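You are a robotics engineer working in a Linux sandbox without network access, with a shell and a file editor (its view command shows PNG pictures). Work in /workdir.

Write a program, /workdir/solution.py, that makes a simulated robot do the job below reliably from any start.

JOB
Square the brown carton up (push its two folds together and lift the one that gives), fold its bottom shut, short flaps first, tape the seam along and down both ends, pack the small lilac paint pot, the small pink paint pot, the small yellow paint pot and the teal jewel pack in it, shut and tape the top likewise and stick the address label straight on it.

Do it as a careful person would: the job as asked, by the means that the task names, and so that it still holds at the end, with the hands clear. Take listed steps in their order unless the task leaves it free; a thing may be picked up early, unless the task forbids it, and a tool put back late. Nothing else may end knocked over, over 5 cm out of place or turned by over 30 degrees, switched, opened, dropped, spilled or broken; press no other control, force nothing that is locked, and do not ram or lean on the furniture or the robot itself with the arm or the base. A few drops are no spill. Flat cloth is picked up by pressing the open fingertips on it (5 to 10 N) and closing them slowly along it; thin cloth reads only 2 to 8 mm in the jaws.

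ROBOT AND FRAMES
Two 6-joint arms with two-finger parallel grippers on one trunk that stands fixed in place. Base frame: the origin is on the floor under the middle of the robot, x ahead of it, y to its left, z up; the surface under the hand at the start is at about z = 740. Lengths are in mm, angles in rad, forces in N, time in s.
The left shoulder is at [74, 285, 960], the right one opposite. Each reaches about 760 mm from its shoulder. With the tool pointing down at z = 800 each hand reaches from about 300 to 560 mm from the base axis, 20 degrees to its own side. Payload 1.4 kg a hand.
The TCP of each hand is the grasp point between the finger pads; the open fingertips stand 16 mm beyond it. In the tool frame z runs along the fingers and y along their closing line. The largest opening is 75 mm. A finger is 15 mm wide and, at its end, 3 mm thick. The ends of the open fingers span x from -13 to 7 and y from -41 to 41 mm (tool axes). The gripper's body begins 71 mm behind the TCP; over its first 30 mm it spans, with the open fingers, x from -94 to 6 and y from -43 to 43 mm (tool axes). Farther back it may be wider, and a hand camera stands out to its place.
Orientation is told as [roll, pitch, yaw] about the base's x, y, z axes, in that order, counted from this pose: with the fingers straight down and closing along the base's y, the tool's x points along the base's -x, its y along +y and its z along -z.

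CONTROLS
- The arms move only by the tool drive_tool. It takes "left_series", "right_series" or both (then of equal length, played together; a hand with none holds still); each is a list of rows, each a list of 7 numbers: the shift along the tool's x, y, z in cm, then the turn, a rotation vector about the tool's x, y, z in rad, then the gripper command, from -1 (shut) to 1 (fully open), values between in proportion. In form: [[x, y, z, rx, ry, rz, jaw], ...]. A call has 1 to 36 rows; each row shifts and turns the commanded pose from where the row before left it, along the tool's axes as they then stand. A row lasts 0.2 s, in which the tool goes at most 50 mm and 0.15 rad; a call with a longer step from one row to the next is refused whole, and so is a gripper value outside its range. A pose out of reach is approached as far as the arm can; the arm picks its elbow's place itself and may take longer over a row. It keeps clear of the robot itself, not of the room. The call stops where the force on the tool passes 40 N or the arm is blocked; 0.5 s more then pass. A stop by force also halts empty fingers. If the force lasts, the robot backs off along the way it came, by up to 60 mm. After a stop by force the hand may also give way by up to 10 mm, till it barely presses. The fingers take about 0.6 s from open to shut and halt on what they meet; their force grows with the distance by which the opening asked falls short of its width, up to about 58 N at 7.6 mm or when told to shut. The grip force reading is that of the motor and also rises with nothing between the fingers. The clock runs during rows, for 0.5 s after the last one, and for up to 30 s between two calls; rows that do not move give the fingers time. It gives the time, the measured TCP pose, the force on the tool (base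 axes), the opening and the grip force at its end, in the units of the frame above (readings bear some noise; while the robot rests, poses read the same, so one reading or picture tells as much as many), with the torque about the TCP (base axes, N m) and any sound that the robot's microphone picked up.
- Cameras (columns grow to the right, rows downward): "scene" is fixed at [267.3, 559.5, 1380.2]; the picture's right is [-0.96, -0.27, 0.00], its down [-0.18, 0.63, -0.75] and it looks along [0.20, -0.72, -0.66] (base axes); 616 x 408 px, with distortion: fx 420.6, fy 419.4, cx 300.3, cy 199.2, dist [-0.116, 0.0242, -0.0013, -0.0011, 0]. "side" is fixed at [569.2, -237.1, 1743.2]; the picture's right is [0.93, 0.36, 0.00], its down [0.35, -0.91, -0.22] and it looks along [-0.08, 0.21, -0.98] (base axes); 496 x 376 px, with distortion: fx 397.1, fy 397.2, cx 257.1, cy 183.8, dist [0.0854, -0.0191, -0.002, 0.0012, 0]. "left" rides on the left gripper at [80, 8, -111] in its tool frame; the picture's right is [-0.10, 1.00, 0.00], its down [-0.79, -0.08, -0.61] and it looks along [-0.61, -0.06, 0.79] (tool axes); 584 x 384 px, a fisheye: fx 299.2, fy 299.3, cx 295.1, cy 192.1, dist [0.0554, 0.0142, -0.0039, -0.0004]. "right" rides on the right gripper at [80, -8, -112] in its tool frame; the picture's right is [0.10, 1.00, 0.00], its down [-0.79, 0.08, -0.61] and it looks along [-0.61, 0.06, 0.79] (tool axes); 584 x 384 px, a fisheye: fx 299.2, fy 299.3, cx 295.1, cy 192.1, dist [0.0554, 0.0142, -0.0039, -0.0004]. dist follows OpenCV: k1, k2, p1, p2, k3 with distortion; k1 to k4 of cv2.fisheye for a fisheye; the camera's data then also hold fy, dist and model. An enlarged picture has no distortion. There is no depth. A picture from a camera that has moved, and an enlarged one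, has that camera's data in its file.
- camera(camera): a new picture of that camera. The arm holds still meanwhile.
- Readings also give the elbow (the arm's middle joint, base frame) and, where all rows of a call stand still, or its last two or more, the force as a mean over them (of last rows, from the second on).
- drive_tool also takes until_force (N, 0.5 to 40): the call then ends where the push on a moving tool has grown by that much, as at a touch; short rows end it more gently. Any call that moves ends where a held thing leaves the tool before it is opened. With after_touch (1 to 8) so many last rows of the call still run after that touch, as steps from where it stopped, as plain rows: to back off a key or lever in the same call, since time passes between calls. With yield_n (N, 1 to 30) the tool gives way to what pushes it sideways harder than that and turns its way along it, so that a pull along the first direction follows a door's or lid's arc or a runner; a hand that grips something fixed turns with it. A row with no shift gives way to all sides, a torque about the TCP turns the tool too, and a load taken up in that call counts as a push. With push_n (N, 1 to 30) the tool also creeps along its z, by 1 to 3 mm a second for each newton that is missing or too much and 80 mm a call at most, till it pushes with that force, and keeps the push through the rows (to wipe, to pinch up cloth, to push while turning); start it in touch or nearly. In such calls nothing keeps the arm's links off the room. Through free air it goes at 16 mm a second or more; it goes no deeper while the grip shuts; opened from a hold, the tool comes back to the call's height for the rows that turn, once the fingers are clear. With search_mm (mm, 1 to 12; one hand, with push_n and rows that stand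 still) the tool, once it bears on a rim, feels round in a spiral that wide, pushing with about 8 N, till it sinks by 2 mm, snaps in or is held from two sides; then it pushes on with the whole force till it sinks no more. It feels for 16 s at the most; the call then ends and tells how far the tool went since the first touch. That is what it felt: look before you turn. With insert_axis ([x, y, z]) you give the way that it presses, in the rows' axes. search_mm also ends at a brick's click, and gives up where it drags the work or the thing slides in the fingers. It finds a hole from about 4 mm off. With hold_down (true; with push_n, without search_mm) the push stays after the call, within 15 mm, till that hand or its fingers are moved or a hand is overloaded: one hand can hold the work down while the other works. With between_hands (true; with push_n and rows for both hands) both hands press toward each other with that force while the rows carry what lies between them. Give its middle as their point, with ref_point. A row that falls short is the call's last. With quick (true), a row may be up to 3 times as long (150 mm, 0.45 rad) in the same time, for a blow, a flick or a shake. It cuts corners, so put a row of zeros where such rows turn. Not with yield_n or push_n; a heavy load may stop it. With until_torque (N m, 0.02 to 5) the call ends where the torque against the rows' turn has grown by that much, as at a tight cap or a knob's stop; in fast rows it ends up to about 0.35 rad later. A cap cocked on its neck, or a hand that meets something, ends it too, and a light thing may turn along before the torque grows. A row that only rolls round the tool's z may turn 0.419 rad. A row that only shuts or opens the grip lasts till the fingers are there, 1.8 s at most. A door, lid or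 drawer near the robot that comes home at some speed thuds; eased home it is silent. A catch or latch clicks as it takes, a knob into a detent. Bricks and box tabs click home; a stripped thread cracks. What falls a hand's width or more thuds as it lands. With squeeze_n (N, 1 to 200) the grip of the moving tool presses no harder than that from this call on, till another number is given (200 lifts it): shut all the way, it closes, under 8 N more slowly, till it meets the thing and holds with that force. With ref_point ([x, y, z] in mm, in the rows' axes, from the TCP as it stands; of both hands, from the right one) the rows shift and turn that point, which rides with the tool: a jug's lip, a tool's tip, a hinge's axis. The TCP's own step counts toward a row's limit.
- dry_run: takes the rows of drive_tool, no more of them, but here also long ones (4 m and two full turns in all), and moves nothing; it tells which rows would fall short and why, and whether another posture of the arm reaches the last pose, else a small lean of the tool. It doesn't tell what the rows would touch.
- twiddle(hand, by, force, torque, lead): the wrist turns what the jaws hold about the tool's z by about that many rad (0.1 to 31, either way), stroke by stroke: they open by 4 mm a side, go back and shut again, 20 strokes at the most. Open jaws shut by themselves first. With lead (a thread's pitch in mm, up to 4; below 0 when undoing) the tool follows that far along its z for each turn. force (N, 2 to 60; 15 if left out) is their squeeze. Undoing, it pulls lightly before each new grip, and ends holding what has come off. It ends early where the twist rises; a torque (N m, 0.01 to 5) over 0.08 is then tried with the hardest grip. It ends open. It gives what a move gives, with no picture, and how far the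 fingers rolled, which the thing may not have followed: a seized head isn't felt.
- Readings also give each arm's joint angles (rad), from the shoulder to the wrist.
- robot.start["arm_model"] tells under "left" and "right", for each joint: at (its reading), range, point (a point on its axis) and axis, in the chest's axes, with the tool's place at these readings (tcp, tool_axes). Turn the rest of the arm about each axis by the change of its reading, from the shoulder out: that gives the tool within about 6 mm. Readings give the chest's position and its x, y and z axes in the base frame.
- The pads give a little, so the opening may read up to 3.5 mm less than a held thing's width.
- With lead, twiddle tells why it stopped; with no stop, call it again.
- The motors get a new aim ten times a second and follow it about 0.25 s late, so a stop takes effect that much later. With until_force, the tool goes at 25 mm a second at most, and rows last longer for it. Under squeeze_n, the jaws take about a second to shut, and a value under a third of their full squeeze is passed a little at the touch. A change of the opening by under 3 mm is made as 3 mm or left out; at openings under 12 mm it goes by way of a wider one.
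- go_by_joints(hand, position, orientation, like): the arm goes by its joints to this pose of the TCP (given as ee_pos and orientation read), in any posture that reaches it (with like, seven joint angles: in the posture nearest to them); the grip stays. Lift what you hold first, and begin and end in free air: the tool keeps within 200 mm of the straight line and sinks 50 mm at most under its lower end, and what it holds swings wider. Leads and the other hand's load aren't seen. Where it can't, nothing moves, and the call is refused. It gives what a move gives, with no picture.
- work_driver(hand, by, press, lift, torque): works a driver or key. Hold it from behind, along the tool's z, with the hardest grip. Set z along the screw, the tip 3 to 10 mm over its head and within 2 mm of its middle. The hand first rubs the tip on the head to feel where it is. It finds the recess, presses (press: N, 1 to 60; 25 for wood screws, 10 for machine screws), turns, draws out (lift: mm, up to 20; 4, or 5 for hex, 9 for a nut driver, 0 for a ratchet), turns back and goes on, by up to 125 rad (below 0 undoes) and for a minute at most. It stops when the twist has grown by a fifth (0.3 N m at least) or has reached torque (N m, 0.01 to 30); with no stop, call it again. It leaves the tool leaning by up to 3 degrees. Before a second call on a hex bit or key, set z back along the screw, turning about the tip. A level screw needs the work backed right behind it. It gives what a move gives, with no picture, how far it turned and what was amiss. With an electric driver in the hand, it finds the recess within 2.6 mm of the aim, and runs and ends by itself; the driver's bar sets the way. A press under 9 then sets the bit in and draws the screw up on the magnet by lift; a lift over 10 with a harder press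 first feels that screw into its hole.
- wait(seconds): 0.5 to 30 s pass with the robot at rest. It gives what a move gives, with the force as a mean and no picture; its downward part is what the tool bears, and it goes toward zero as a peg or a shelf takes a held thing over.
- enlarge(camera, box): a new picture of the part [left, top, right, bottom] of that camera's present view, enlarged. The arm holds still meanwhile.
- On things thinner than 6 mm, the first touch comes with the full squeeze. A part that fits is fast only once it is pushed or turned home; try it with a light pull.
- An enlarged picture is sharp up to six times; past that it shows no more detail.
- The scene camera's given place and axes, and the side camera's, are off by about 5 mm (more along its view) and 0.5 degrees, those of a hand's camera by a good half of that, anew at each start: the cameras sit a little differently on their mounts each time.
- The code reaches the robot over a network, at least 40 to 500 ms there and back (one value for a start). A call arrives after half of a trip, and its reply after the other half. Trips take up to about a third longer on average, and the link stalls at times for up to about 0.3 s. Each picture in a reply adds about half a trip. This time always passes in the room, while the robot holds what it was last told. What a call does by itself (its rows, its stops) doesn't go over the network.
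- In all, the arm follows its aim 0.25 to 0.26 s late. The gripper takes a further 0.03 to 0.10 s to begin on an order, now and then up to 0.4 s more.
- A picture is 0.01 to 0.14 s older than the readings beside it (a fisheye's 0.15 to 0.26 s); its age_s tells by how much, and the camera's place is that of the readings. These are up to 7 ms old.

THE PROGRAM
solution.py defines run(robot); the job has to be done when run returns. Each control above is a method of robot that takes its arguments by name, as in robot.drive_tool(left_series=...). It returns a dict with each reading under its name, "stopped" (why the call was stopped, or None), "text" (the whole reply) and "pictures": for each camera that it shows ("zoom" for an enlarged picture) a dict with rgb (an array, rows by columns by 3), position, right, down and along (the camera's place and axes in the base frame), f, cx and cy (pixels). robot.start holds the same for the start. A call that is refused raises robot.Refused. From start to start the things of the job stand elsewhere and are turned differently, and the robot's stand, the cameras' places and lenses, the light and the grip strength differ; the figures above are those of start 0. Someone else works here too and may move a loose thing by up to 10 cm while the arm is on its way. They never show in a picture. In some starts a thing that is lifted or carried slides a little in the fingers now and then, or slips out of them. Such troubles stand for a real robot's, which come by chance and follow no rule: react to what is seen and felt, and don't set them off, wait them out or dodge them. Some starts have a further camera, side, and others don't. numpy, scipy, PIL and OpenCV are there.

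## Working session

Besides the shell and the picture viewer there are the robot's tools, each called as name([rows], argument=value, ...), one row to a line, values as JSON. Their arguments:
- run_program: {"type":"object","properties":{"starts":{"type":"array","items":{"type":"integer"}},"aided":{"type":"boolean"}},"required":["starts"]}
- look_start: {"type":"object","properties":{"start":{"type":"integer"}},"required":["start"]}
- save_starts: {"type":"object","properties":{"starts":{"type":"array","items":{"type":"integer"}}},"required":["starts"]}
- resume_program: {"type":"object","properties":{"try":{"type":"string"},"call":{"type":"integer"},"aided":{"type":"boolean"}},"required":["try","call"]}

Start 0 reads:
t: 0.0
left_ee_pos: [271.5, 26.4, 956.7]
left_orientation: [-0.002, -0.01, -0.01]
left_ft_force: [-0.4, -0.4, 0.3]
left_torque: [-0.01, 0.02, -0.02]
left_width: 75.0
left_grasp_force: 0.0
left_joint angles: [0.824, 0.389, 0.0, 1.449, 1.295, 1.578, 0.813]
left_elbow: [141.9, 212.1, 1204.0]
right_ee_pos: [296.6, -259.5, 1003.3]
right_orientation: [0.014, -0.003, 0.004]
right_ft_force: [0.0, 0.1, -0.5]
right_torque: [0.03, -0.02, 0.05]
right_width: 75.0
right_grasp_force: 0.0
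right_joint angles: [0.136, 0.04, 0.0, 1.691, 1.405, 1.559, 0.133]
right_elbow: [91.0, -296.1, 1224.1]
chest position: [0.1, 0.1, 960.1]
chest axes: [[1.0, 0.0, 0.0], [0.0, 1.0, 0.0], [0.0, 0.0, 1.0]]
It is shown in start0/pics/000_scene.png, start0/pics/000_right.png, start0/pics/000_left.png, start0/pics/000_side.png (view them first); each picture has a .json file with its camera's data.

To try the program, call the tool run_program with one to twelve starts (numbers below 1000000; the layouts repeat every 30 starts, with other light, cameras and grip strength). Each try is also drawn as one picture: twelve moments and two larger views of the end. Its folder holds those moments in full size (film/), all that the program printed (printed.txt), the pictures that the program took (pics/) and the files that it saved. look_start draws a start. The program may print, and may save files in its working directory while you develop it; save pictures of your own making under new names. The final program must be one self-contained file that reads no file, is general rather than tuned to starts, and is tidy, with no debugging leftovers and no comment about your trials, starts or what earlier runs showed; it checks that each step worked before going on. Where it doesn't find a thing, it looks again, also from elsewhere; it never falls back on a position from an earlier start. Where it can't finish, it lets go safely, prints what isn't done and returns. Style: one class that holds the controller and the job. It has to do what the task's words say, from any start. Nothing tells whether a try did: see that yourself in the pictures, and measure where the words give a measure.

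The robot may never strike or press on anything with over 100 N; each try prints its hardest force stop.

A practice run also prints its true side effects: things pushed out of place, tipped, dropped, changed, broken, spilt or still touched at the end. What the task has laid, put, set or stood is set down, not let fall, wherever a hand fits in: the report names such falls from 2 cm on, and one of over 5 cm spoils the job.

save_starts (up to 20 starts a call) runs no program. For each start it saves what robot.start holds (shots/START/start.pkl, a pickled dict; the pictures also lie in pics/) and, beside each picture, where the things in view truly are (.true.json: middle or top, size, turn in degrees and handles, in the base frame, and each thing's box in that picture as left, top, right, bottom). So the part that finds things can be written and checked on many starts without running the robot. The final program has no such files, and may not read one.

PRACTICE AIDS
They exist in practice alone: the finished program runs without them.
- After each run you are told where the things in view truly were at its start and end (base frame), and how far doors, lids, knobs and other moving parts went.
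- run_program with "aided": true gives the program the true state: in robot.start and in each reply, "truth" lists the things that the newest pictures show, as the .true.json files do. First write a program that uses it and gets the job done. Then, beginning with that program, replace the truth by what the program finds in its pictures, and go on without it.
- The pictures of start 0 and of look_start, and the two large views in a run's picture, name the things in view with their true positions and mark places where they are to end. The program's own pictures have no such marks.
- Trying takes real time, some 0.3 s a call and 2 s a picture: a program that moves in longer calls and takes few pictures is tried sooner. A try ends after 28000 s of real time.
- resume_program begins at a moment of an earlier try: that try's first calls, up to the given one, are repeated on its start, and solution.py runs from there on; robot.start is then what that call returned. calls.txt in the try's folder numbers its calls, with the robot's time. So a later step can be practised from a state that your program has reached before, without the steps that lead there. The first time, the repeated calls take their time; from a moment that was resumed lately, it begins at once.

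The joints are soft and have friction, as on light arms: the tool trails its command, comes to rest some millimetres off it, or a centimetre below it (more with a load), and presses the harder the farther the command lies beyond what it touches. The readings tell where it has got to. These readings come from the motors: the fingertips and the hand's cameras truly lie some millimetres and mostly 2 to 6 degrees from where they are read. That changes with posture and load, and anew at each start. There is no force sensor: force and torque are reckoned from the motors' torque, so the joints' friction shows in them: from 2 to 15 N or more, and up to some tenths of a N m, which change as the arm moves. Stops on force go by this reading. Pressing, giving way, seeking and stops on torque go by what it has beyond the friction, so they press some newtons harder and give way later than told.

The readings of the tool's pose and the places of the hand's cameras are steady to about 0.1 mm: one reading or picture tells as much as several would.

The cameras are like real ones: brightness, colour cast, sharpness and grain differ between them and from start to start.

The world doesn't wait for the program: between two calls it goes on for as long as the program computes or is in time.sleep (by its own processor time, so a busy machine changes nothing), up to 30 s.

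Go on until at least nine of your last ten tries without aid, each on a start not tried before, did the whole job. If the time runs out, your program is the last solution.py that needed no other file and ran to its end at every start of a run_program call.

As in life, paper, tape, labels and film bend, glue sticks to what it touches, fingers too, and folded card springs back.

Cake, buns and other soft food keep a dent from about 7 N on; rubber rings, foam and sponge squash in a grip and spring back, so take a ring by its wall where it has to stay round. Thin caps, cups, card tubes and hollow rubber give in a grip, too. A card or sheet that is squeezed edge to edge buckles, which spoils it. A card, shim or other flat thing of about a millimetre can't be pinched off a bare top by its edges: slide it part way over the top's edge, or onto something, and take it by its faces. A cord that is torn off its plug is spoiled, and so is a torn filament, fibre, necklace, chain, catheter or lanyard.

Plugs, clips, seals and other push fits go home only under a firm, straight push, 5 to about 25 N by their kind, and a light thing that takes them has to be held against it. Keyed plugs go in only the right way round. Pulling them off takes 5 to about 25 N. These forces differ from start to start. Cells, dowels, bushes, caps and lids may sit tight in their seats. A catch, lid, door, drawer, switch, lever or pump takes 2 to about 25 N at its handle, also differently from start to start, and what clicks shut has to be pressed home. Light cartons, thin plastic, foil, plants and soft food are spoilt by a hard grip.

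```bash
cd /workdir; ls -laR . | head -50; nproc; free -g; python3 --version; pip list 2>/dev/null
```

```text
.:
total 16
drwxr-xr-x  4 agent agent 4096 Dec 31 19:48 .
drwxr-xr-x 22 root  root  4096 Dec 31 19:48 ..
drwxr-xr-x  2 agent agent 4096 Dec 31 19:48 pics
drwxr-xr-x  3 agent agent 4096 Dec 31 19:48 start0

./pics:
total 8
drwxr-xr-x 2 agent agent 4096 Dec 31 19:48 .
drwxr-xr-x 4 agent agent 4096 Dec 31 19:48 ..

./start0:
total 12
drwxr-xr-x 3 agent agent 4096 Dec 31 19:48 .
drwxr-xr-x 4 agent agent 4096 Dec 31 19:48 ..
drwxr-xr-x 2 agent agent 4096 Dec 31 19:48 pics

./start0/pics:
total 1276
drwxr-xr-x 2 agent agent   4096 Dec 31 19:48 .
drwxr-xr-x 3 agent agent   4096 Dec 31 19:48 ..
-rw-r--r-- 1 agent agent    273 Jan  1  1970 000_left.json
-rw-r--r-- 1 agent agent 275211 Jan  1  1970 000_left.png
-rw-r--r-- 1 agent agent    273 Jan  1  1970 000_right.json
-rw-r--r-- 1 agent agent 351203 Jan  1  1970 000_right.png
-rw-r--r-- 1 agent agent    275 Jan  1  1970 000_scene.json
-rw-r--r-- 1 agent agent 362406 Jan  1  1970 000_scene.png
-rw-r--r-- 1 agent agent    273 Jan  1  1970 000_side.json
-rw-r--r-- 1 agent agent 283628 Jan  1  1970 000_side.png
2
               total        used        free      shared  buff/cache   available
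Mem:               3           0           3           0           0           3
Swap:              0           0           0
Python 3.13.15
```

View /workdir/start0/pics/000_scene.png

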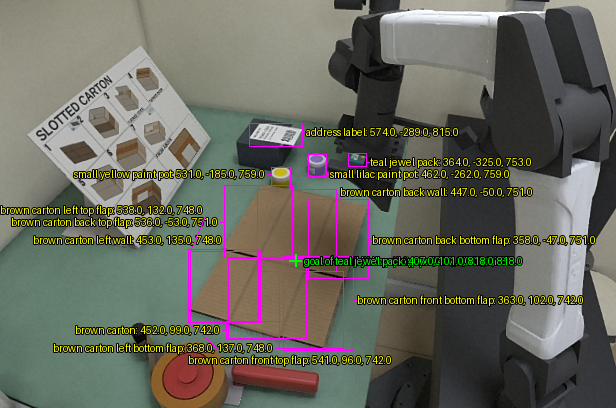

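View /workdir/start0/pics/000_side.png

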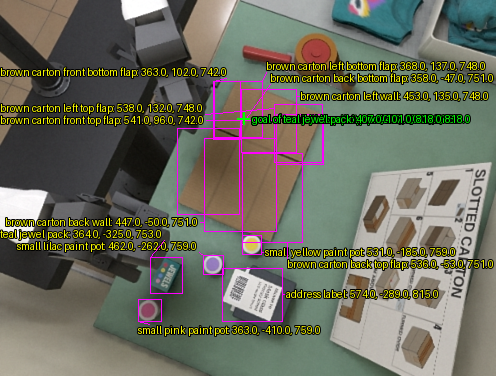

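View /workdir/start0/pics/000_left.png

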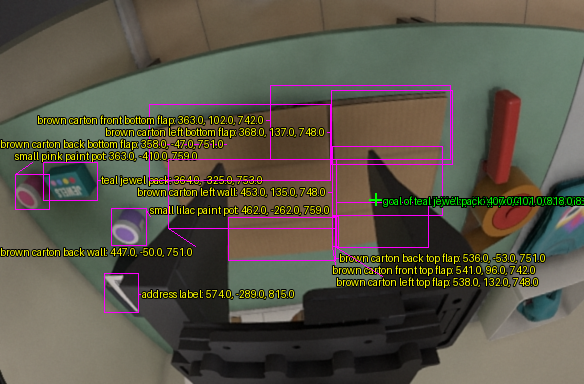

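View /workdir/start0/pics/000_right.png

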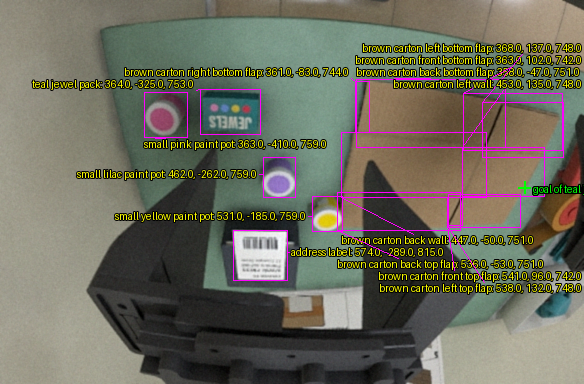

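save_starts(starts=[0,1,2,3,4,5,6,7,8,9,10,11,12,13,14,15,16,17,18,19])

```text
shots/0: start.pkl, pics/000_scene.true.json, pics/000_right.true.json, pics/000_left.true.json, pics/000_side.true.json
shots/1: start.pkl, pics/000_scene.true.json, pics/000_right.true.json, pics/000_left.true.json, pics/000_side.true.json
shots/2: start.pkl, pics/000_scene.true.json, pics/000_right.true.json, pics/000_left.true.json, pics/000_side.true.json
shots/3: start.pkl, pics/000_scene.true.json, pics/000_right.true.json, pics/000_left.true.json, pics/000_side.true.json
shots/4: start.pkl, pics/000_scene.true.json, pics/000_right.true.json, pics/000_left.true.json, pics/000_side.true.json
shots/5: start.pkl, pics/000_scene.true.json, pics/000_right.true.json, pics/000_left.true.json, pics/000_side.true.json
shots/6: start.pkl, pics/000_scene.true.json, pics/000_right.true.json, pics/000_left.true.json, pics/000_side.true.json
shots/7: start.pkl, pics/000_scene.true.json, pics/000_right.true.json, pics/000_left.true.json, pics/000_side.true.json
shots/8: start.pkl, pics/000_scene.true.json, pics/000_right.true.json, pics/000_left.true.json, pics/000_side.true.json
shots/9: start.pkl, pics/000_scene.true.json, pics/000_right.true.json, pics/000_left.true.json, pics/000_side.true.json
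shots/10: start.pkl, pics/000_scene.true.json, pics/000_right.true.json, pics/000_left.true.json, pics/000_side.true.json
shots/11: start.pkl, pics/000_scene.true.json, pics/000_right.true.json, pics/000_left.true.json, pics/000_side.true.json
shots/12: start.pkl, pics/000_scene.true.json, pics/000_right.true.json, pics/000_left.true.json, pics/000_side.true.json
shots/13: start.pkl, pics/000_scene.true.json, pics/000_right.true.json, pics/000_left.true.json, pics/000_side.true.json
shots/14: start.pkl, pics/000_scene.true.json, pics/000_right.true.json, pics/000_left.true.json, pics/000_side.true.json
shots/15: start.pkl, pics/000_scene.true.json, pics/000_right.true.json, pics/000_left.true.json, pics/000_side.true.json
shots/16: start.pkl, pics/000_scene.true.json, pics/000_right.true.json, pics/000_left.true.json, pics/000_side.true.json
shots/17: start.pkl, pics/000_scene.true.json, pics/000_right.true.json, pics/000_left.true.json, pics/000_side.true.json
shots/18: start.pkl, pics/000_scene.true.json, pics/000_right.true.json, pics/000_left.true.json, pics/000_side.true.json
shots/19: start.pkl, pics/000_scene.true.json, pics/000_right.true.json, pics/000_left.true.json, pics/000_side.true.json
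```

```bash
cd /workdir; cat start0/pics/*.json; python3 -c "
import numpy, scipy, cv2, PIL
print(numpy.__version__, scipy.__version__, cv2.__version__, PIL.__version__)
import pkgutil
print([m.name for m in pkgutil.iter_modules() if 'site-packages' in str(m.module_finder.path)])"; which gcc g++ cc
```

```text
{"position": [190.5, 34.8, 1067.0], "right": [0.1076, 0.9942, -0.0022], "down": [0.779, -0.0829, 0.6214], "along": [0.6177, -0.0686, -0.7834], "f": 299.2, "cx": 295.1, "cy": 192.1, "fy": 299.3, "dist": [0.0554, 0.0142, -0.0039, -0.0004], "model": "fisheye", "age_s": 0.245}{"position": [216.3, -268.8, 1114.3], "right": [-0.1004, 0.9949, 0.0117], "down": [0.7841, 0.072, 0.6165], "along": [0.6125, 0.0711, -0.7872], "f": 299.2, "cx": 295.1, "cy": 192.1, "fy": 299.3, "dist": [0.0554, 0.0142, -0.0039, -0.0004], "model": "fisheye", "age_s": 0.202}{"position": [267.3, 559.5, 1380.2], "right": [-0.9625, -0.2714, 0.0], "down": [-0.1788, 0.634, -0.7524], "along": [0.2042, -0.7241, -0.6588], "f": 420.6, "cx": 300.3, "cy": 199.2, "fy": 419.4, "dist": [-0.116, 0.0242, -0.0013, -0.0011, 0], "model": "radial", "age_s": 0.066}{"position": [569.2, -237.1, 1743.2], "right": [0.9338, 0.3577, 0.0], "down": [0.3489, -0.911, -0.2196], "along": [-0.0785, 0.2051, -0.9756], "f": 397.1, "cx": 257.1, "cy": 183.8, "fy": 397.2, "dist": [0.0854, -0.0191, -0.002, 0.0012, 0], "model": "radial", "age_s": 0.052}2.3.5 1.16.1 4.12.0 12.3.0
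['OpenGL', 'PIL', 'absl', 'etils', 'fsspec', 'glfw', 'importlib_resources', 'mujoco', 'numpy', 'scipy', 'typing_extensions', 'zipp']which: no gcc in (/usr/local/sbin:/usr/local/bin:/usr/sbin:/usr/bin:/sbin:/bin)
which: no g++ in (/usr/local/sbin:/usr/local/bin:/usr/sbin:/usr/bin:/sbin:/bin)
which: no cc in (/usr/local/sbin:/usr/local/bin:/usr/sbin:/usr/bin:/sbin:/bin)
```

save_starts(starts=[20,21,22,23,24,25,26,27,28,29])

```text
shots/20: start.pkl, pics/000_scene.true.json, pics/000_right.true.json, pics/000_left.true.json, pics/000_side.true.json
shots/21: start.pkl, pics/000_scene.true.json, pics/000_right.true.json, pics/000_left.true.json, pics/000_side.true.json
shots/22: start.pkl, pics/000_scene.true.json, pics/000_right.true.json, pics/000_left.true.json, pics/000_side.true.json
shots/23: start.pkl, pics/000_scene.true.json, pics/000_right.true.json, pics/000_left.true.json, pics/000_side.true.json
shots/24: start.pkl, pics/000_scene.true.json, pics/000_right.true.json, pics/000_left.true.json, pics/000_side.true.json
shots/25: start.pkl, pics/000_scene.true.json, pics/000_right.true.json, pics/000_left.true.json, pics/000_side.true.json
shots/26: start.pkl, pics/000_scene.true.json, pics/000_right.true.json, pics/000_left.true.json, pics/000_side.true.json
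shots/27: start.pkl, pics/000_scene.true.json, pics/000_right.true.json, pics/000_left.true.json, pics/000_side.true.json
shots/28: start.pkl, pics/000_scene.true.json, pics/000_right.true.json, pics/000_left.true.json, pics/000_side.true.json
shots/29: start.pkl, pics/000_scene.true.json, pics/000_right.true.json, pics/000_left.true.json, pics/000_side.true.json
```

```bash
cd /workdir; ls shots/0 shots/0/pics; cat shots/0/pics/000_side.true.json | python3 -m json.tool --compact; python3 -c "
import pickle
d=pickle.load(open('shots/0/start.pkl','rb'))
for k,v in d.items():
    if k!='pictures': print(k, ':', v)
print({c:{k:(v if k!='rgb' else v.shape) for k,v in p.items()} for c,p in d['pictures'].items()})
"
```

```text
shots/0:
pics
start.pkl

shots/0/pics:
000_left.json
000_left.png
000_left.true.json
000_right.json
000_right.png
000_right.true.json
000_scene.json
000_scene.png
000_scene.true.json
000_side.json
000_side.png
000_side.true.json
{"time_s":0.0,"things":[{"name":"brown carton","centre":[452.0,99.0,742.0],"size":[220.0,101.0,4.0],"yaw":-92.0,"tilt":0,"foot_top_z":[740.0,743.0]},{"name":"small lilac paint pot","centre":[462.0,-262.0,759.0],"size":[45.0,45.0,38.0],"yaw":104.0,"tilt":0,"foot_top_z":[740.0,778.0],"box":[203,255,223,274]},{"name":"brown carton inside","top":[407.0,101.0,818.0],"size":[208.0,138.0],"yaw":-92.0},{"name":"small pink paint pot","centre":[363.0,-410.0,759.0],"size":[45.0,45.0,38.0],"yaw":37.0,"tilt":0,"foot_top_z":[740.0,778.0],"box":[138,299,161,321]},{"name":"small yellow paint pot","centre":[531.0,-185.0,759.0],"size":[45.0,45.0,38.0],"yaw":-12.0,"tilt":0,"foot_top_z":[740.0,778.0],"box":[242,235,261,254]},{"name":"teal jewel pack","centre":[364.0,-325.0,753.0],"size":[70.0,45.0,26.0],"yaw":-93.0,"tilt":0,"foot_top_z":[740.0,766.0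],"box":[150,257,182,293]},{"name":"address label","centre":[574.0,-289.0,815.0],"size":[76.0,114.0,0.0],"yaw":-91.0,"tilt":0,"foot_top_z":[814.0,816.0],"box":[222,268,282,321]},{"name":"brown carton back bottom flap","centre":[358.0,-47.0,751.0],"handles":[[327.0,-82.0,751.0]],"moves":"turns","axis":[-0.03,-1.0,0.0],"pivot":[396.0,-49.0,751.0],"now":0.0,"shut_open":[90.0,0.0],"box":[177,128,239,214]},{"name":"brown carton front bottom flap","centre":[363.0,102.0,742.0],"handles":[[334.0,139.0,742.0]],"moves":"turns","axis":[0.03,1.0,0.0],"pivot":[401.0,101.0,742.0],"now":0.0,"shut_open":[90.0,0.0],"box":[213,81,240,139]},{"name":"brown carton right bottom flap","centre":[361.0,-83.0,744.0],"handles":[[332.0,-58.0,744.0]],"moves":"turns","axis":[0.03,1.0,-0.03],"pivot":[399.0,-84.0,744.0],"now":-0.0,"shut_open":[90.0,0.0]},{"name":"brown carton left bottom flap","centre":[368.0,137.0,748.0],"handles":[[338.0,114.0,749.0]],"moves":"turns","axis":[-0.03,-1.0,0.03],"pivot":[406.0,136.0,748.0],"now":0.0,"shut_open":[90.0,0.0],"box":[214,81,262,137]},{"name":"brown carton back wall","centre":[447.0,-50.0,751.0],"moves":"turns","axis":[-1.0,0.03,0.0],"pivot":[443.0,-160.0,749.0],"now":178.0,"shut_open":[90.0,0.0],"box":[204,138,276,231]},{"name":"brown carton left wall","centre":[453.0,135.0,748.0],"moves":"turns","axis":[-1.0,0.03,0.0],"pivot":[451.0,60.0,749.0],"now":2.0,"shut_open":[90.0,0.0],"box":[241,89,296,152]},{"name":"brown carton back top flap","centre":[536.0,-53.0,751.0],"handles":[[565.0,-54.0,751.0]],"moves":"turns","axis":[0.03,1.0,0.0],"pivot":[498.0,-52.0,751.0],"now":0.0,"shut_open":[90.0,0.0],"box":[242,153,302,242]},{"name":"brown carton front top flap","centre":[541.0,96.0,742.0],"handles":[[570.0,96.0,742.0]],"moves":"turns","axis":[-0.03,-1.0,0.0],"pivot":[502.0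,98.0,742.0],"now":0.0,"shut_open":[90.0,0.0],"box":[276,114,323,164]},{"name":"brown carton left top flap","centre":[538.0,132.0,748.0],"handles":[[568.0,131.0,748.0]],"moves":"turns","axis":[0.03,1.0,-0.03],"pivot":[500.0,133.0,748.0],"now":0.0,"shut_open":[90.0,0.0],"box":[274,104,322,162]}]}
stopped : None
text : t: 0.0
left_ee_pos: [271.5, 26.4, 956.7]
left_orientation: [-0.002, -0.01, -0.01]
left_ft_force: [-0.4, -0.4, 0.3]
left_torque: [-0.01, 0.02, -0.02]
left_width: 75.0
left_grasp_force: 0.0
left_joint angles: [0.824, 0.389, 0.0, 1.449, 1.295, 1.578, 0.813]
left_elbow: [141.9, 212.1, 1204.0]
right_ee_pos: [296.6, -259.5, 1003.3]
right_orientation: [0.014, -0.003, 0.004]
right_ft_force: [0.0, 0.1, -0.5]
right_torque: [0.03, -0.02, 0.05]
right_width: 75.0
right_grasp_force: 0.0
right_joint angles: [0.136, 0.04, 0.0, 1.691, 1.405, 1.559, 0.133]
right_elbow: [91.0, -296.1, 1224.1]
chest position: [0.1, 0.1, 960.1]
chest axes: [[1.0, 0.0, 0.0], [0.0, 1.0, 0.0], [0.0, 0.0, 1.0]]
t : 0.0
left_ee_pos : [271.5, 26.4, 956.7]
left_orientation : [-0.002, -0.01, -0.01]
left_ft_force : [-0.4, -0.4, 0.3]
left_torque : [-0.01, 0.02, -0.02]
left_width : 75.0
left_grasp_force : 0.0
left_joint angles : [0.824, 0.389, 0.0, 1.449, 1.295, 1.578, 0.813]
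left_elbow : [141.9, 212.1, 1204.0]
right_ee_pos : [296.6, -259.5, 1003.3]
right_orientation : [0.014, -0.003, 0.004]
right_ft_force : [0.0, 0.1, -0.5]
right_torque : [0.03, -0.02, 0.05]
right_width : 75.0
right_grasp_force : 0.0
right_joint angles : [0.136, 0.04, 0.0, 1.691, 1.405, 1.559, 0.133]
right_elbow : [91.0, -296.1, 1224.1]
chest position : [0.1, 0.1, 960.1]
chest axes : [[1.0, 0.0, 0.0], [0.0, 1.0, 0.0], [0.0, 0.0, 1.0]]
arm_model : {'left': {'at': [0.82345, 0.38956, 0.0, 1.44845, 1.29416, 1.57725, 0.81297], 'range': [[-2.58309, 3.01942], [-1.53589, 2.05949], [0.0, 0.0], [0.03491, 3.05433], [-1.53589, 1.53589], [0.03491, 3.10669], [-2.05949, 2.05949]], 'point': [[60.0, 300.0, -40.9], [73.6, 285.3, 0.0], [73.6, 285.3, 0.0], [141.7, 211.8, 244.2], [313.1, 26.9, 237.4], [340.5, -2.6, 163.8], [314.0, 26.3, 128.1]], 'axis': [[0.0, 0.0, -1.0], [0.7335, 0.6797, 0.0], [0.0, 0.0, 0.0], [0.7335, 0.6797, 0.0], [0.7335, 0.6797, 0.0], [0.6797, -0.7334, 0.0096], [-0.0113, 0.0026, 0.9999]], 'slides': [False, False, False, False, False, False, False], 'tcp': [271.5, 26.4, -3.3], 'tool_axes': [[-0.9999, 0.0103, -0.0113], [0.0104, 0.9999, -0.0025], [0.0113, -0.0026, -0.9999]]}, 'right': {'at': [0.13631, 0.04084, 0.0, 1.6907, 1.40429, 1.55823, 0.13334], 'range': [[-2.58309, 3.01942], [-1.53589, 2.05949], [0.0, 0.0], [0.03491, 3.05433], [-1.53589, 1.53589], [0.03491, 3.10669], [-2.05949, 2.05949]], 'point': [[60.0, -300.0, -40.9], [79.8, -297.3, 0.0], [79.8, -297.3, 0.0], [90.5, -295.8, 263.8], [339.6, -261.6, 283.8], [379.2, -256.2, 210.0], [340.2, -261.1, 174.5]], 'axis': [[0.0, 0.0, 1.0], [-0.1359, 0.9907, 0.0], [0.0, 0.0, 0.0], [-0.1359, 0.9907, 0.0], [-0.1359, 0.9907, 0.0], [-0.9907, -0.1359, -0.0058], [0.0041, 0.0132, -0.9999]], 'slides': [False, False, False, False, False,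 False, False], 'tcp': [296.7, -259.5, 43.3], 'tool_axes': [[-1.0, -0.0029, -0.0041], [-0.003, 0.9999, 0.0132], [0.0041, 0.0132, -0.9999]]}}
{'scene': {'position': array([ 267.3,  559.5, 1380.2]), 'right': array([-0.9625, -0.2714,  0.    ]), 'down': array([-0.1788,  0.634 , -0.7524]), 'along': array([ 0.2042, -0.7241, -0.6588]), 'f': 420.6, 'cx': 300.3, 'cy': 199.2, 'fy': 419.4, 'dist': array([-0.116 ,  0.0242, -0.0013, -0.0011,  0.    ]), 'model': 'radial', 'age_s': 0.066, 'rgb': (408, 616, 3)}, 'right': {'position': array([ 216.3, -268.8, 1114.3]), 'right': array([-0.1004,  0.9949,  0.0117]), 'down': array([0.7841, 0.072 , 0.6165]), 'along': array([ 0.6125,  0.0711, -0.7872]), 'f': 299.2, 'cx': 295.1, 'cy': 192.1, 'fy': 299.3, 'dist': array([ 0.0554,  0.0142, -0.0039, -0.0004]), 'model': 'fisheye', 'age_s': 0.202, 'rgb': (384, 584, 3)}, 'left': {'position': array([ 190.5,   34.8, 1067. ]), 'right': array([ 0.1076,  0.9942, -0.0022]), 'down': array([ 0.779 , -0.0829,  0.6214]), 'along': array([ 0.6177, -0.0686, -0.7834]), 'f': 299.2, 'cx': 295.1, 'cy': 192.1, 'fy': 299.3, 'dist': array([ 0.0554,  0.0142, -0.0039, -0.0004]), 'model': 'fisheye', 'age_s': 0.245, 'rgb': (384, 584, 3)}, 'side': {'position': array([ 569.2, -237.1, 1743.2]), 'right': array([0.9338, 0.3577, 0.    ]), 'down': array([ 0.3489, -0.911 , -0.2196]), 'along': array([-0.0785,  0.2051, -0.9756]), 'f': 397.1, 'cx': 257.1, 'cy': 183.8, 'fy': 397.2, 'dist': array([ 0.0854, -0.0191, -0.002 ,  0.0012,  0.    ]), 'model': 'radial', 'age_s': 0.052, 'rgb': (376, 496, 3)}}
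```

```bash
cd /workdir; mkdir -p dev v; cat > dev/summ.py <<'E'
import json,glob,pickle
for s in range(30):
    T={}
    for f in glob.glob(f'shots/{s}/pics/*.true.json'):
        for t in json.load(open(f))['things']: T.setdefault(t['name'],t)
    d=pickle.load(open(f'shots/{s}/start.pkl','rb'))
    print(s, list(d['pictures']), 'L',d['left_ee_pos'],'R',d['right_ee_pos'], 'scene',d['pictures']['scene']['position'], d['chest position'])
    for n,t in T.items():
        if 'flap' in n or 'wall' in n: continue
        print('   ',n,t.get('centre',t.get('top')),t['size'],t['yaw'])
E
python3 dev/summ.py
python3 - <<'E'
from PIL import Image
for cam in ['scene']:
  for k in range(3):
    W=Image.new('RGB',(616*3,408*4))
    for i in range(10):
        im=Image.open(f'/workdir/shots/{k*10+i}/pics/000_{cam}.png'); W.paste(im,((i%3)*616,(i//3)*408))
    W.save(f'/workdir/v/all_{cam}{k}.png')
E
```

```text
0 ['scene', 'right', 'left', 'side'] L [271.5, 26.4, 956.7] R [296.6, -259.5, 1003.3] scene [ 267.3  559.5 1380.2] [0.1, 0.1, 960.1]
    brown carton [452.0, 99.0, 742.0] [220.0, 101.0, 4.0] -92.0
    small lilac paint pot [462.0, -262.0, 759.0] [45.0, 45.0, 38.0] 104.0
    brown carton inside [407.0, 101.0, 818.0] [208.0, 138.0] -92.0
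    small pink paint pot [363.0, -410.0, 759.0] [45.0, 45.0, 38.0] 37.0
    small yellow paint pot [531.0, -185.0, 759.0] [45.0, 45.0, 38.0] -12.0
    teal jewel pack [364.0, -325.0, 753.0] [70.0, 45.0, 26.0] -93.0
    address label [574.0, -289.0, 815.0] [76.0, 114.0, 0.0] -91.0
1 ['scene', 'right', 'left', 'side'] L [273.0, -2.6, 957.1] R [313.5, -240.4, 1011.5] scene [ 678.3  340.9 1637.1] [-0.1, 0.1, 960.0]
    brown carton [515.0, 31.0, 742.0] [220.0, 101.0, 4.0] -119.0
    small lilac paint pot [593.0, -219.0, 759.0] [45.0, 45.0, 38.0] 5.0
    brown carton inside [476.0, 52.0, 818.0] [208.0, 138.0] -119.0
    small pink paint pot [360.0, -230.0, 759.0] [45.0, 45.0, 38.0] -63.0
    small yellow paint pot [394.0, -416.0, 759.0] [45.0, 45.0, 38.0] 32.0
    teal jewel pack [297.0, -333.0, 753.0] [70.0, 45.0, 26.0] 39.0
    address label [562.0, -359.0, 815.0] [76.0, 114.0, 0.0] -59.0
    red tape gun [392.0, 268.0, 769.0] [307.0, 125.0, 58.0] 14.0
2 ['scene', 'right', 'left', 'side'] L [268.2, -34.8, 956.4] R [309.4, -430.6, 954.4] scene [ 575.   446.2 1391. ] [0.1, -0.1, 960.2]
    brown carton [393.0, 5.0, 742.0] [220.0, 101.0, 4.0] -90.0
    small lilac paint pot [235.0, -481.0, 759.0] [45.0, 45.0, 38.0] 37.0
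    brown carton inside [348.0, 5.0, 818.0] [208.0, 138.0] -90.0
    small pink paint pot [315.0, -388.0, 759.0] [45.0, 45.0, 38.0] 103.0
    small yellow paint pot [335.0, -298.0, 759.0] [45.0, 45.0, 38.0] -67.0
    teal jewel pack [221.0, -327.0, 753.0] [70.0, 45.0, 26.0] -42.0
    address label [416.0, -423.0, 815.0] [76.0, 114.0, 0.0] -96.0
    label feeder [442.0, -426.0, 777.0] [120.0, 118.0, 75.0] -96.0
3 ['scene', 'right', 'left', 'side'] L [271.8, -7.7, 957.3] R [317.4, -294.8, 1010.8] scene [ 502.7  352.9 1615.4] [-0.1, -0.0, 959.8]
    brown carton [462.0, 19.0, 742.0] [220.0, 101.0, 4.0] -74.0
    small lilac paint pot [311.0, -366.0, 759.0] [45.0, 45.0, 38.0] -4.0
    brown carton inside [419.0, 6.0, 818.0] [208.0, 138.0] -74.0
    small pink paint pot [309.0, -106.0, 759.0] [45.0, 45.0, 38.0] 124.0
    small yellow paint pot [409.0, -323.0, 759.0] [45.0, 45.0, 38.0] -69.0
    teal jewel pack [489.0, -413.0, 753.0] [70.0, 45.0, 26.0] 106.0
    address label [599.0, -373.0, 815.0] [76.0, 114.0, 0.0] -57.0
    label feeder [621.0, -359.0, 777.0] [120.0, 118.0, 75.0] -57.0
4 ['scene', 'right', 'left', 'side'] L [320.4, 92.8, 955.2] R [317.9, -529.6, 955.5] scene [ 187.3  708.6 1439.5] [-0.1, 0.2, 960.0]
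    brown carton [438.0, 133.0, 742.0] [220.0, 101.0, 4.0] -25.0
    small lilac paint pot [756.0, -102.0, 759.0] [45.0, 45.0, 38.0] -118.0
    brown carton inside [419.0, 93.0, 818.0] [208.0, 138.0] -25.0
    small pink paint pot [520.0, -124.0, 759.0] [45.0, 45.0, 38.0] -40.0
    small yellow paint pot [607.0, -240.0, 759.0] [45.0, 45.0, 38.0] 138.0
    teal jewel pack [704.0, -155.0, 753.0] [70.0, 45.0, 26.0] 127.0
    address label [768.0, 24.0, 815.0] [76.0, 114.0, 0.0] -61.0
5 ['scene', 'right', 'left', 'side'] L [270.9, 36.9, 955.9] R [302.9, -253.2, 982.0] scene [ 579.3  440.9 1596.7] [0.0, -0.0, 960.1]
    brown carton [497.0, 46.0, 742.0] [220.0, 101.0, 4.0] -98.0
    small lilac paint pot [520.0, -411.0, 759.0] [45.0, 45.0, 38.0] -120.0
    brown carton inside [453.0, 53.0, 818.0] [208.0, 138.0] -98.0
    small pink paint pot [468.0, -244.0, 759.0] [45.0, 45.0, 38.0] -13.0
    small yellow paint pot [339.0, -269.0, 759.0] [45.0, 45.0, 38.0] -89.0
    teal jewel pack [257.0, -114.0, 753.0] [70.0, 45.0, 26.0] 6.0
    address label [554.0, -297.0, 815.0] [76.0, 114.0, 0.0] -83.0
    label feeder [580.0, -294.0, 777.0] [120.0, 118.0, 75.0] -83.0
6 ['scene', 'right', 'left', 'side'] L [294.0, 161.6, 990.7] R [355.5, -169.4, 954.8] scene [ 316.7  761.8 1934.4] [0.1, -0.1, 960.1]
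    brown carton [415.0, 189.0, 742.0] [220.0, 101.0, 4.0] -31.0
    small lilac paint pot [619.0, -125.0, 759.0] [45.0, 45.0, 38.0] 147.0
    brown carton inside [392.0, 151.0, 818.0] [208.0, 138.0] -31.0
    small pink paint pot [710.0, -63.0, 759.0] [45.0, 45.0, 38.0] 49.0
    small yellow paint pot [661.0, -215.0, 759.0] [45.0, 45.0, 38.0] -105.0
    teal jewel pack [533.0, -152.0, 753.0] [70.0, 45.0, 26.0] 50.0
    address label [735.0, 49.0, 815.0] [76.0, 114.0, 0.0] -63.0
    red tape gun [274.0, 373.0, 769.0] [307.0, 125.0, 58.0] 53.0
7 ['scene', 'right', 'left', 'side'] L [270.4, -12.9, 957.4] R [266.1, -290.6, 998.8] scene [ 351.   542.  1466.7] [-0.1, -0.0, 959.9]
    brown carton [493.0, 55.0, 742.0] [220.0, 101.0, 4.0] -90.0
    small lilac paint pot [399.0, -348.0, 759.0] [45.0, 45.0, 38.0] 105.0
    brown carton inside [448.0, 55.0, 818.0] [208.0, 138.0] -90.0
    small pink paint pot [651.0, -298.0, 759.0] [45.0, 45.0, 38.0] -106.0
    small yellow paint pot [521.0, -483.0, 759.0] [45.0, 45.0, 38.0] -19.0
    teal jewel pack [347.0, -464.0, 753.0] [70.0, 45.0, 26.0] 157.0
    address label [510.0, -283.0, 815.0] [76.0, 114.0, 0.0] -84.0
    label feeder [536.0, -280.0, 777.0] [120.0, 118.0, 75.0] -84.0
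8 ['scene', 'right', 'left', 'side'] L [268.4, 38.4, 998.1] R [273.8, -284.2, 1019.7] scene [ 308.9  837.9 1778.1] [-0.2, -0.2, 960.1]
    brown carton [425.0, 34.0, 742.0] [220.0, 101.0, 4.0] -79.0
    small lilac paint pot [389.0, -259.0, 759.0] [45.0, 45.0, 38.0] 164.0
    brown carton inside [382.0, 25.0, 818.0] [208.0, 138.0] -79.0
    small pink paint pot [260.0, -296.0, 759.0] [45.0, 45.0, 38.0] 79.0
    small yellow paint pot [266.0, -145.0, 759.0] [45.0, 45.0, 38.0] -57.0
    teal jewel pack [436.0, -356.0, 753.0] [70.0, 45.0, 26.0] 71.0
    address label [537.0, -324.0, 815.0] [76.0, 114.0, 0.0] -97.0
    label feeder [563.0, -327.0, 777.0] [120.0, 118.0, 75.0] -97.0
9 ['scene', 'right', 'left', 'side'] L [273.3, 15.2, 956.3] R [310.5, -350.8, 953.9] scene [ 624.4  536.6 1407.9] [0.1, -0.1, 960.1]
    brown carton [451.0, -1.0, 742.0] [220.0, 101.0, 4.0] -104.0
    small lilac paint pot [574.0, -399.0, 759.0] [45.0, 45.0, 38.0] -88.0
    brown carton inside [408.0, 10.0, 818.0] [208.0, 138.0] -104.0
    small pink paint pot [415.0, -318.0, 759.0] [45.0, 45.0, 38.0] 46.0
    small yellow paint pot [251.0, -391.0, 759.0] [45.0, 45.0, 38.0] -180.0
    teal jewel pack [292.0, -300.0, 753.0] [70.0, 45.0, 26.0] 9.0
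    address label [572.0, -283.0, 815.0] [76.0, 114.0, 0.0] -95.0
10 ['scene', 'right', 'left', 'side'] L [271.7, 22.2, 956.4] R [277.9, -279.0, 1016.4] scene [ 490.2  397.6 1620.2] [-0.0, -0.0, 959.9]
    brown carton [524.0, 26.0, 742.0] [220.0, 101.0, 4.0] -82.0
    small lilac paint pot [468.0, -292.0, 759.0] [45.0, 45.0, 38.0] 54.0
    brown carton inside [480.0, 20.0, 818.0] [208.0, 138.0] -82.0
    small pink paint pot [399.0, -383.0, 759.0] [45.0, 45.0, 38.0] -94.0
    small yellow paint pot [388.0, -279.0, 759.0] [45.0, 45.0, 38.0] -143.0
    teal jewel pack [579.0, -412.0, 753.0] [70.0, 45.0, 26.0] -94.0
    address label [664.0, -290.0, 815.0] [76.0, 114.0, 0.0] -89.0
    red tape gun [537.0, 264.0, 769.0] [307.0, 125.0, 58.0] 10.0
11 ['scene', 'right', 'left', 'side'] L [272.8, -3.9, 955.3] R [298.3, -396.0, 1001.5] scene [ 735.   453.7 1525.7] [0.1, -0.1, 960.1]
    brown carton [382.0, 15.0, 742.0] [220.0, 101.0, 4.0] -53.0
    small lilac paint pot [276.0, -183.0, 759.0] [45.0, 45.0, 38.0] -1.0
    brown carton inside [346.0, -12.0, 818.0] [208.0, 138.0] -53.0
    small pink paint pot [287.0, -400.0, 759.0] [45.0, 45.0, 38.0] -91.0
    small yellow paint pot [436.0, -459.0, 759.0] [45.0, 45.0, 38.0] -169.0
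    teal jewel pack [400.0, -367.0, 753.0] [70.0, 45.0, 26.0] -2.0
    address label [539.0, -335.0, 815.0] [76.0, 114.0, 0.0] -99.0
    label feeder [565.0, -339.0, 777.0] [120.0, 118.0, 75.0] -99.0
12 ['scene', 'right', 'left', 'side'] L [288.5, 168.1, 994.2] R [272.2, -443.8, 1000.3] scene [  14.8 1038.9 2146.5] [-0.0, -0.0, 960.0]
    small lilac paint pot [605.0, -66.0, 759.0] [45.0, 45.0, 38.0] -57.0
    brown carton inside [393.0, 184.0, 818.0] [208.0, 138.0] -38.0
    small pink paint pot [467.0, -82.0, 759.0] [45.0, 45.0, 38.0] 165.0
    small yellow paint pot [756.0, -78.0, 759.0] [45.0, 45.0, 38.0] 25.0
    teal jewel pack [653.0, -182.0, 753.0] [70.0, 45.0, 26.0] -66.0
    address label [667.0, -14.0, 815.0] [76.0, 114.0, 0.0] -47.0
    red tape gun [277.0, 383.0, 769.0] [307.0, 125.0, 58.0] 54.0
13 ['scene', 'right', 'left', 'side'] L [322.1, 81.1, 956.0] R [295.4, -262.1, 954.0] scene [ 540.9  706.7 1340.8] [0.1, -0.0, 960.0]
    brown carton [493.0, 96.0, 742.0] [220.0, 101.0, 4.0] -119.0
    small lilac paint pot [339.0, -236.0, 759.0] [45.0, 45.0, 38.0] 139.0
    brown carton inside [454.0, 118.0, 818.0] [208.0, 138.0] -119.0
    small pink paint pot [615.0, -149.0, 759.0] [45.0, 45.0, 38.0] 144.0
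    small yellow paint pot [430.0, -349.0, 759.0] [45.0, 45.0, 38.0] -16.0
    teal jewel pack [346.0, -377.0, 753.0] [70.0, 45.0, 26.0] -134.0
    address label [599.0, -273.0, 815.0] [76.0, 114.0, 0.0] -93.0
14 ['scene', 'right', 'left', 'side'] L [353.6, 174.3, 955.0] R [271.2, -452.3, 953.8] scene [ 416.   501.7 1690.8] [0.2, -0.1, 959.9]
    small lilac paint pot [641.0, 3.0, 759.0] [45.0, 45.0, 38.0] -165.0
    brown carton inside [384.0, 179.0, 818.0] [208.0, 138.0] -45.0
    small pink paint pot [621.0, -259.0, 759.0] [45.0, 45.0, 38.0] -101.0
    small yellow paint pot [716.0, -121.0, 759.0] [45.0, 45.0, 38.0] -36.0
    teal jewel pack [532.0, -160.0, 753.0] [70.0, 45.0, 26.0] 174.0
    address label [748.0, 13.0, 815.0] [76.0, 114.0, 0.0] -45.0
    red tape gun [264.0, 354.0, 769.0] [307.0, 125.0, 58.0] 55.0
15 ['scene', 'right', 'left', 'side'] L [301.6, 428.1, 953.7] R [265.5, 45.6, 956.1] scene [ -76.7  697.2 1457.2] [-0.1, -0.1, 959.9]
    brown carton [283.0, 416.0, 742.0] [220.0, 101.0, 4.0] -43.0
    small lilac paint pot [522.0, 222.0, 759.0] [45.0, 45.0, 38.0] 163.0
    brown carton inside [253.0, 384.0, 818.0] [208.0, 138.0] -43.0
    small pink paint pot [722.0, 110.0, 759.0] [45.0, 45.0, 38.0] 147.0
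    small yellow paint pot [487.0, 136.0, 759.0] [45.0, 45.0, 38.0] -35.0
    teal jewel pack [614.0, 128.0, 753.0] [70.0, 45.0, 26.0] 94.0
    address label [648.0, 282.0, 815.0] [76.0, 114.0, 0.0] -30.0
16 ['scene', 'right', 'left', 'side'] L [267.6, 57.3, 955.6] R [327.8, -320.7, 954.3] scene [  90.5  919.9 1714.7] [0.0, -0.1, 960.0]
    brown carton [507.0, 48.0, 742.0] [220.0, 101.0, 4.0] -112.0
    small lilac paint pot [494.0, -273.0, 759.0] [45.0, 45.0, 38.0] -89.0
    brown carton inside [466.0, 65.0, 818.0] [208.0, 138.0] -112.0
    small pink paint pot [413.0, -282.0, 759.0] [45.0, 45.0, 38.0] 114.0
    small yellow paint pot [321.0, -279.0, 759.0] [45.0, 45.0, 38.0] 173.0
    teal jewel pack [357.0, -395.0, 753.0] [70.0, 45.0, 26.0] -139.0
    address label [591.0, -257.0, 815.0] [76.0, 114.0, 0.0] -85.0
    label feeder [617.0, -255.0, 777.0] [120.0, 118.0, 75.0] -85.0
17 ['scene', 'right', 'left', 'side'] L [273.7, 2.3, 983.6] R [330.5, -282.9, 1011.3] scene [ 445.1  641.6 1359.8] [0.1, -0.2, 960.1]
    brown carton [528.0, 43.0, 742.0] [220.0, 101.0, 4.0] -121.0
    small lilac paint pot [303.0, -196.0, 759.0] [45.0, 45.0, 38.0] 74.0
    brown carton inside [489.0, 66.0, 818.0] [208.0, 138.0] -121.0
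    small pink paint pot [589.0, -221.0, 759.0] [45.0, 45.0, 38.0] -107.0
    small yellow paint pot [415.0, -444.0, 759.0] [45.0, 45.0, 38.0] -108.0
    teal jewel pack [365.0, -359.0, 753.0] [70.0, 45.0, 26.0] -19.0
    address label [563.0, -388.0, 815.0] [76.0, 114.0, 0.0] -112.0
18 ['scene', 'right', 'left', 'side'] L [272.4, 11.9, 956.3] R [282.6, -365.1, 953.8] scene [ 433.3  457.4 1433. ] [-0.1, -0.0, 959.9]
    brown carton [509.0, -22.0, 742.0] [220.0, 101.0, 4.0] -100.0
    small lilac paint pot [370.0, -329.0, 759.0] [45.0, 45.0, 38.0] 95.0
    brown carton inside [465.0, -15.0, 818.0] [208.0, 138.0] -100.0
    small pink paint pot [297.0, -229.0, 759.0] [45.0, 45.0, 38.0] -137.0
    small yellow paint pot [472.0, -331.0, 759.0] [45.0, 45.0, 38.0] 10.0
    teal jewel pack [389.0, -432.0, 753.0] [70.0, 45.0, 26.0] 148.0
    address label [496.0, -452.0, 815.0] [76.0, 114.0, 0.0] -97.0
    label feeder [522.0, -455.0, 777.0] [120.0, 118.0, 75.0] -97.0
    red tape gun [481.0, 215.0, 769.0] [307.0, 125.0, 58.0] 8.0
19 ['scene', 'right', 'left', 'side'] L [271.0, 41.4, 955.5] R [357.6, -285.1, 954.6] scene [ 285.6  690.3 1374.6] [-0.0, -0.1, 960.1]
    brown carton [517.0, 100.0, 742.0] [220.0, 101.0, 4.0] -88.0
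    small lilac paint pot [349.0, -116.0, 759.0] [45.0, 45.0, 38.0] 124.0
    brown carton inside [472.0, 99.0, 818.0] [208.0, 138.0] -88.0
    small pink paint pot [490.0, -359.0, 759.0] [45.0, 45.0, 38.0] -137.0
    small yellow paint pot [417.0, -242.0, 759.0] [45.0, 45.0, 38.0] -101.0
    teal jewel pack [385.0, -327.0, 753.0] [70.0, 45.0, 26.0] 141.0
    address label [607.0, -231.0, 815.0] [76.0, 114.0, 0.0] -99.0
    label feeder [633.0, -235.0, 777.0] [120.0, 118.0, 75.0] -99.0
20 ['scene', 'right', 'left', 'side'] L [269.5, 43.3, 956.1] R [314.5, -238.5, 1021.6] scene [  53.  1180.1 1947.1] [-0.1, -0.1, 960.2]
    brown carton [468.0, 110.0, 742.0] [220.0, 101.0, 4.0] -95.0
    small lilac paint pot [425.0, -227.0, 759.0] [45.0, 45.0, 38.0] 95.0
    brown carton inside [423.0, 115.0, 818.0] [208.0, 138.0] -95.0
    small pink paint pot [504.0, -353.0, 759.0] [45.0, 45.0, 38.0] 108.0
    small yellow paint pot [345.0, -191.0, 759.0] [45.0, 45.0, 38.0] 84.0
    teal jewel pack [366.0, -338.0, 753.0] [70.0, 45.0, 26.0] -40.0
    address label [612.0, -308.0, 815.0] [76.0, 114.0, 0.0] -125.0
21 ['scene', 'right', 'left', 'side'] L [308.4, 121.3, 954.8] R [303.5, -138.8, 954.2] scene [ 327.7  628.9 1509.1] [0.1, -0.0, 960.1]
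    brown carton [416.0, 211.0, 742.0] [220.0, 101.0, 4.0] -45.0
    small lilac paint pot [644.0, -261.0, 759.0] [45.0, 45.0, 38.0] 129.0
    brown carton inside [384.0, 179.0, 818.0] [208.0, 138.0] -45.0
    small pink paint pot [723.0, -94.0, 759.0] [45.0, 45.0, 38.0] -72.0
    small yellow paint pot [608.0, -55.0, 759.0] [45.0, 45.0, 38.0] 83.0
    teal jewel pack [601.0, -195.0, 753.0] [70.0, 45.0, 26.0] 138.0
    address label [748.0, 13.0, 815.0] [76.0, 114.0, 0.0] -45.0
    red tape gun [264.0, 354.0, 769.0] [307.0, 125.0, 58.0] 55.0
22 ['scene', 'right', 'left', 'side'] L [270.3, -20.4, 957.7] R [246.6, -360.9, 953.0] scene [ 620.2  562.9 1431.7] [-0.1, 0.1, 959.9]
    brown carton [406.0, -51.0, 742.0] [220.0, 101.0, 4.0] -81.0
    small lilac paint pot [291.0, -332.0, 759.0] [45.0, 45.0, 38.0] 138.0
    brown carton inside [362.0, -59.0, 818.0] [208.0, 138.0] -81.0
    small pink paint pot [391.0, -459.0, 759.0] [45.0, 45.0, 38.0] -128.0
    small yellow paint pot [410.0, -371.0, 759.0] [45.0, 45.0, 38.0] 48.0
    teal jewel pack [271.0, -424.0, 753.0] [70.0, 45.0, 26.0] -109.0
    address label [574.0, -350.0, 815.0] [76.0, 114.0, 0.0] -90.0
    red tape gun [387.0, 277.0, 769.0] [307.0, 125.0, 58.0] 8.0
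23 ['scene', 'right', 'left', 'side'] L [270.3, 9.5, 978.3] R [281.0, -277.5, 1016.7] scene [ 610.3  386.4 1616.4] [-0.1, 0.1, 959.9]
    brown carton [502.0, 52.0, 742.0] [220.0, 101.0, 4.0] -85.0
    small lilac paint pot [349.0, -264.0, 759.0] [45.0, 45.0, 38.0] 151.0
    brown carton inside [458.0, 48.0, 818.0] [208.0, 138.0] -85.0
    small pink paint pot [428.0, -306.0, 759.0] [45.0, 45.0, 38.0] -83.0
    small yellow paint pot [345.0, -174.0, 759.0] [45.0, 45.0, 38.0] 159.0
    teal jewel pack [411.0, -447.0, 753.0] [70.0, 45.0, 26.0] 169.0
    address label [644.0, -280.0, 815.0] [76.0, 114.0, 0.0] -97.0
    red tape gun [502.0, 270.0, 769.0] [307.0, 125.0, 58.0] 10.0
24 ['scene', 'right', 'left', 'side'] L [270.4, -15.0, 957.5] R [342.6, -373.4, 954.5] scene [ 397.9  793.9 1781.4] [0.1, 0.0, 960.0]
    brown carton [411.0, 33.0, 742.0] [220.0, 101.0, 4.0] -72.0
    small lilac paint pot [312.0, -321.0, 759.0] [45.0, 45.0, 38.0] 157.0
    brown carton inside [368.0, 19.0, 818.0] [208.0, 138.0] -72.0
    small pink paint pot [469.0, -315.0, 759.0] [45.0, 45.0, 38.0] -79.0
    small yellow paint pot [297.0, -185.0, 759.0] [45.0, 45.0, 38.0] -104.0
    teal jewel pack [377.0, -411.0, 753.0] [70.0, 45.0, 26.0] 26.0
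    address label [601.0, -312.0, 815.0] [76.0, 114.0, 0.0] -96.0
    label feeder [627.0, -314.0, 777.0] [120.0, 118.0, 75.0] -96.0
25 ['scene', 'right', 'left', 'side'] L [270.7, -23.4, 957.9] R [303.3, -377.3, 1007.1] scene [ 304.9  577.3 1396.2] [-0.2, -0.1, 959.9]
    brown carton [389.0, -7.0, 742.0] [220.0, 101.0, 4.0] -69.0
    small lilac paint pot [301.0, -415.0, 759.0] [45.0, 45.0, 38.0] 73.0
    brown carton inside [347.0, -23.0, 818.0] [208.0, 138.0] -69.0
    small pink paint pot [399.0, -348.0, 759.0] [45.0, 45.0, 38.0] -81.0
    small yellow paint pot [221.0, -325.0, 759.0] [45.0, 45.0, 38.0] -112.0
    teal jewel pack [221.0, -170.0, 753.0] [70.0, 45.0, 26.0] -29.0
    address label [503.0, -323.0, 815.0] [76.0, 114.0, 0.0] -115.0
    label feeder [526.0, -334.0, 777.0] [120.0, 118.0, 75.0] -115.0
26 ['scene', 'right', 'left', 'side'] L [266.7, 50.2, 955.8] R [317.7, -278.5, 1010.7] scene [ 381.4  577.2 1382.9] [-0.1, 0.0, 959.8]
    brown carton [531.0, 59.0, 742.0] [220.0, 101.0, 4.0] -101.0
    small lilac paint pot [312.0, -198.0, 759.0] [45.0, 45.0, 38.0] 109.0
    brown carton inside [487.0, 67.0, 818.0] [208.0, 138.0] -101.0
    small pink paint pot [341.0, -278.0, 759.0] [45.0, 45.0, 38.0] -147.0
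    small yellow paint pot [445.0, -415.0, 759.0] [45.0, 45.0, 38.0] 58.0
    teal jewel pack [447.0, -280.0, 753.0] [70.0, 45.0, 26.0] -107.0
    address label [572.0, -297.0, 815.0] [76.0, 114.0, 0.0] -72.0
    label feeder [596.0, -289.0, 777.0] [120.0, 118.0, 75.0] -72.0
    red tape gun [490.0, 311.0, 769.0] [307.0, 125.0, 58.0] 9.0
27 ['scene', 'right', 'left', 'side'] L [272.7, 22.6, 956.4] R [312.9, -290.3, 1016.0] scene [ 224.4  629.2 1317.1] [-0.0, 0.2, 960.1]
    brown carton [443.0, 105.0, 742.0] [220.0, 101.0, 4.0] -90.0
    small lilac paint pot [447.0, -185.0, 759.0] [45.0, 45.0, 38.0] 100.0
    brown carton inside [398.0, 105.0, 818.0] [208.0, 138.0] -90.0
    small pink paint pot [348.0, -185.0, 759.0] [45.0, 45.0, 38.0] -14.0
    small yellow paint pot [462.0, -385.0, 759.0] [45.0, 45.0, 38.0] 63.0
    teal jewel pack [263.0, -328.0, 753.0] [70.0, 45.0, 26.0] -32.0
    address label [538.0, -270.0, 815.0] [76.0, 114.0, 0.0] -90.0
28 ['scene', 'right', 'left', 'side'] L [267.8, 43.7, 957.0] R [322.6, -227.4, 954.6] scene [ 789.9  999.8 2037.9] [0.1, -0.0, 959.9]
    brown carton [467.0, 92.0, 742.0] [220.0, 101.0, 4.0] -123.0
    small lilac paint pot [423.0, -235.0, 759.0] [45.0, 45.0, 38.0] 151.0
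    brown carton inside [429.0, 117.0, 818.0] [208.0, 138.0] -123.0
    small pink paint pot [470.0, -329.0, 759.0] [45.0, 45.0, 38.0] -155.0
    small yellow paint pot [339.0, -266.0, 759.0] [45.0, 45.0, 38.0] -104.0
    teal jewel pack [376.0, -395.0, 753.0] [70.0, 45.0, 26.0] 10.0
    address label [583.0, -272.0, 815.0] [76.0, 114.0, 0.0] -60.0
29 ['scene', 'right', 'left', 'side'] L [272.4, 1.6, 956.5] R [304.6, -298.4, 979.5] scene [ 591.   862.1 1666. ] [0.1, -0.2, 960.1]
    brown carton [421.0, 95.0, 742.0] [220.0, 101.0, 4.0] -35.0
    small lilac paint pot [412.0, -192.0, 759.0] [45.0, 45.0, 38.0] 88.0
    brown carton inside [395.0, 58.0, 818.0] [208.0, 138.0] -35.0
    small pink paint pot [415.0, -384.0, 759.0] [45.0, 45.0, 38.0] -142.0
    small yellow paint pot [399.0, -291.0, 759.0] [45.0, 45.0, 38.0] 86.0
    teal jewel pack [312.0, -306.0, 753.0] [70.0, 45.0, 26.0] 160.0
    address label [555.0, -335.0, 815.0] [76.0, 114.0, 0.0] -124.0
    label feeder [577.0, -350.0, 777.0] [120.0, 118.0, 75.0] -124.0
```

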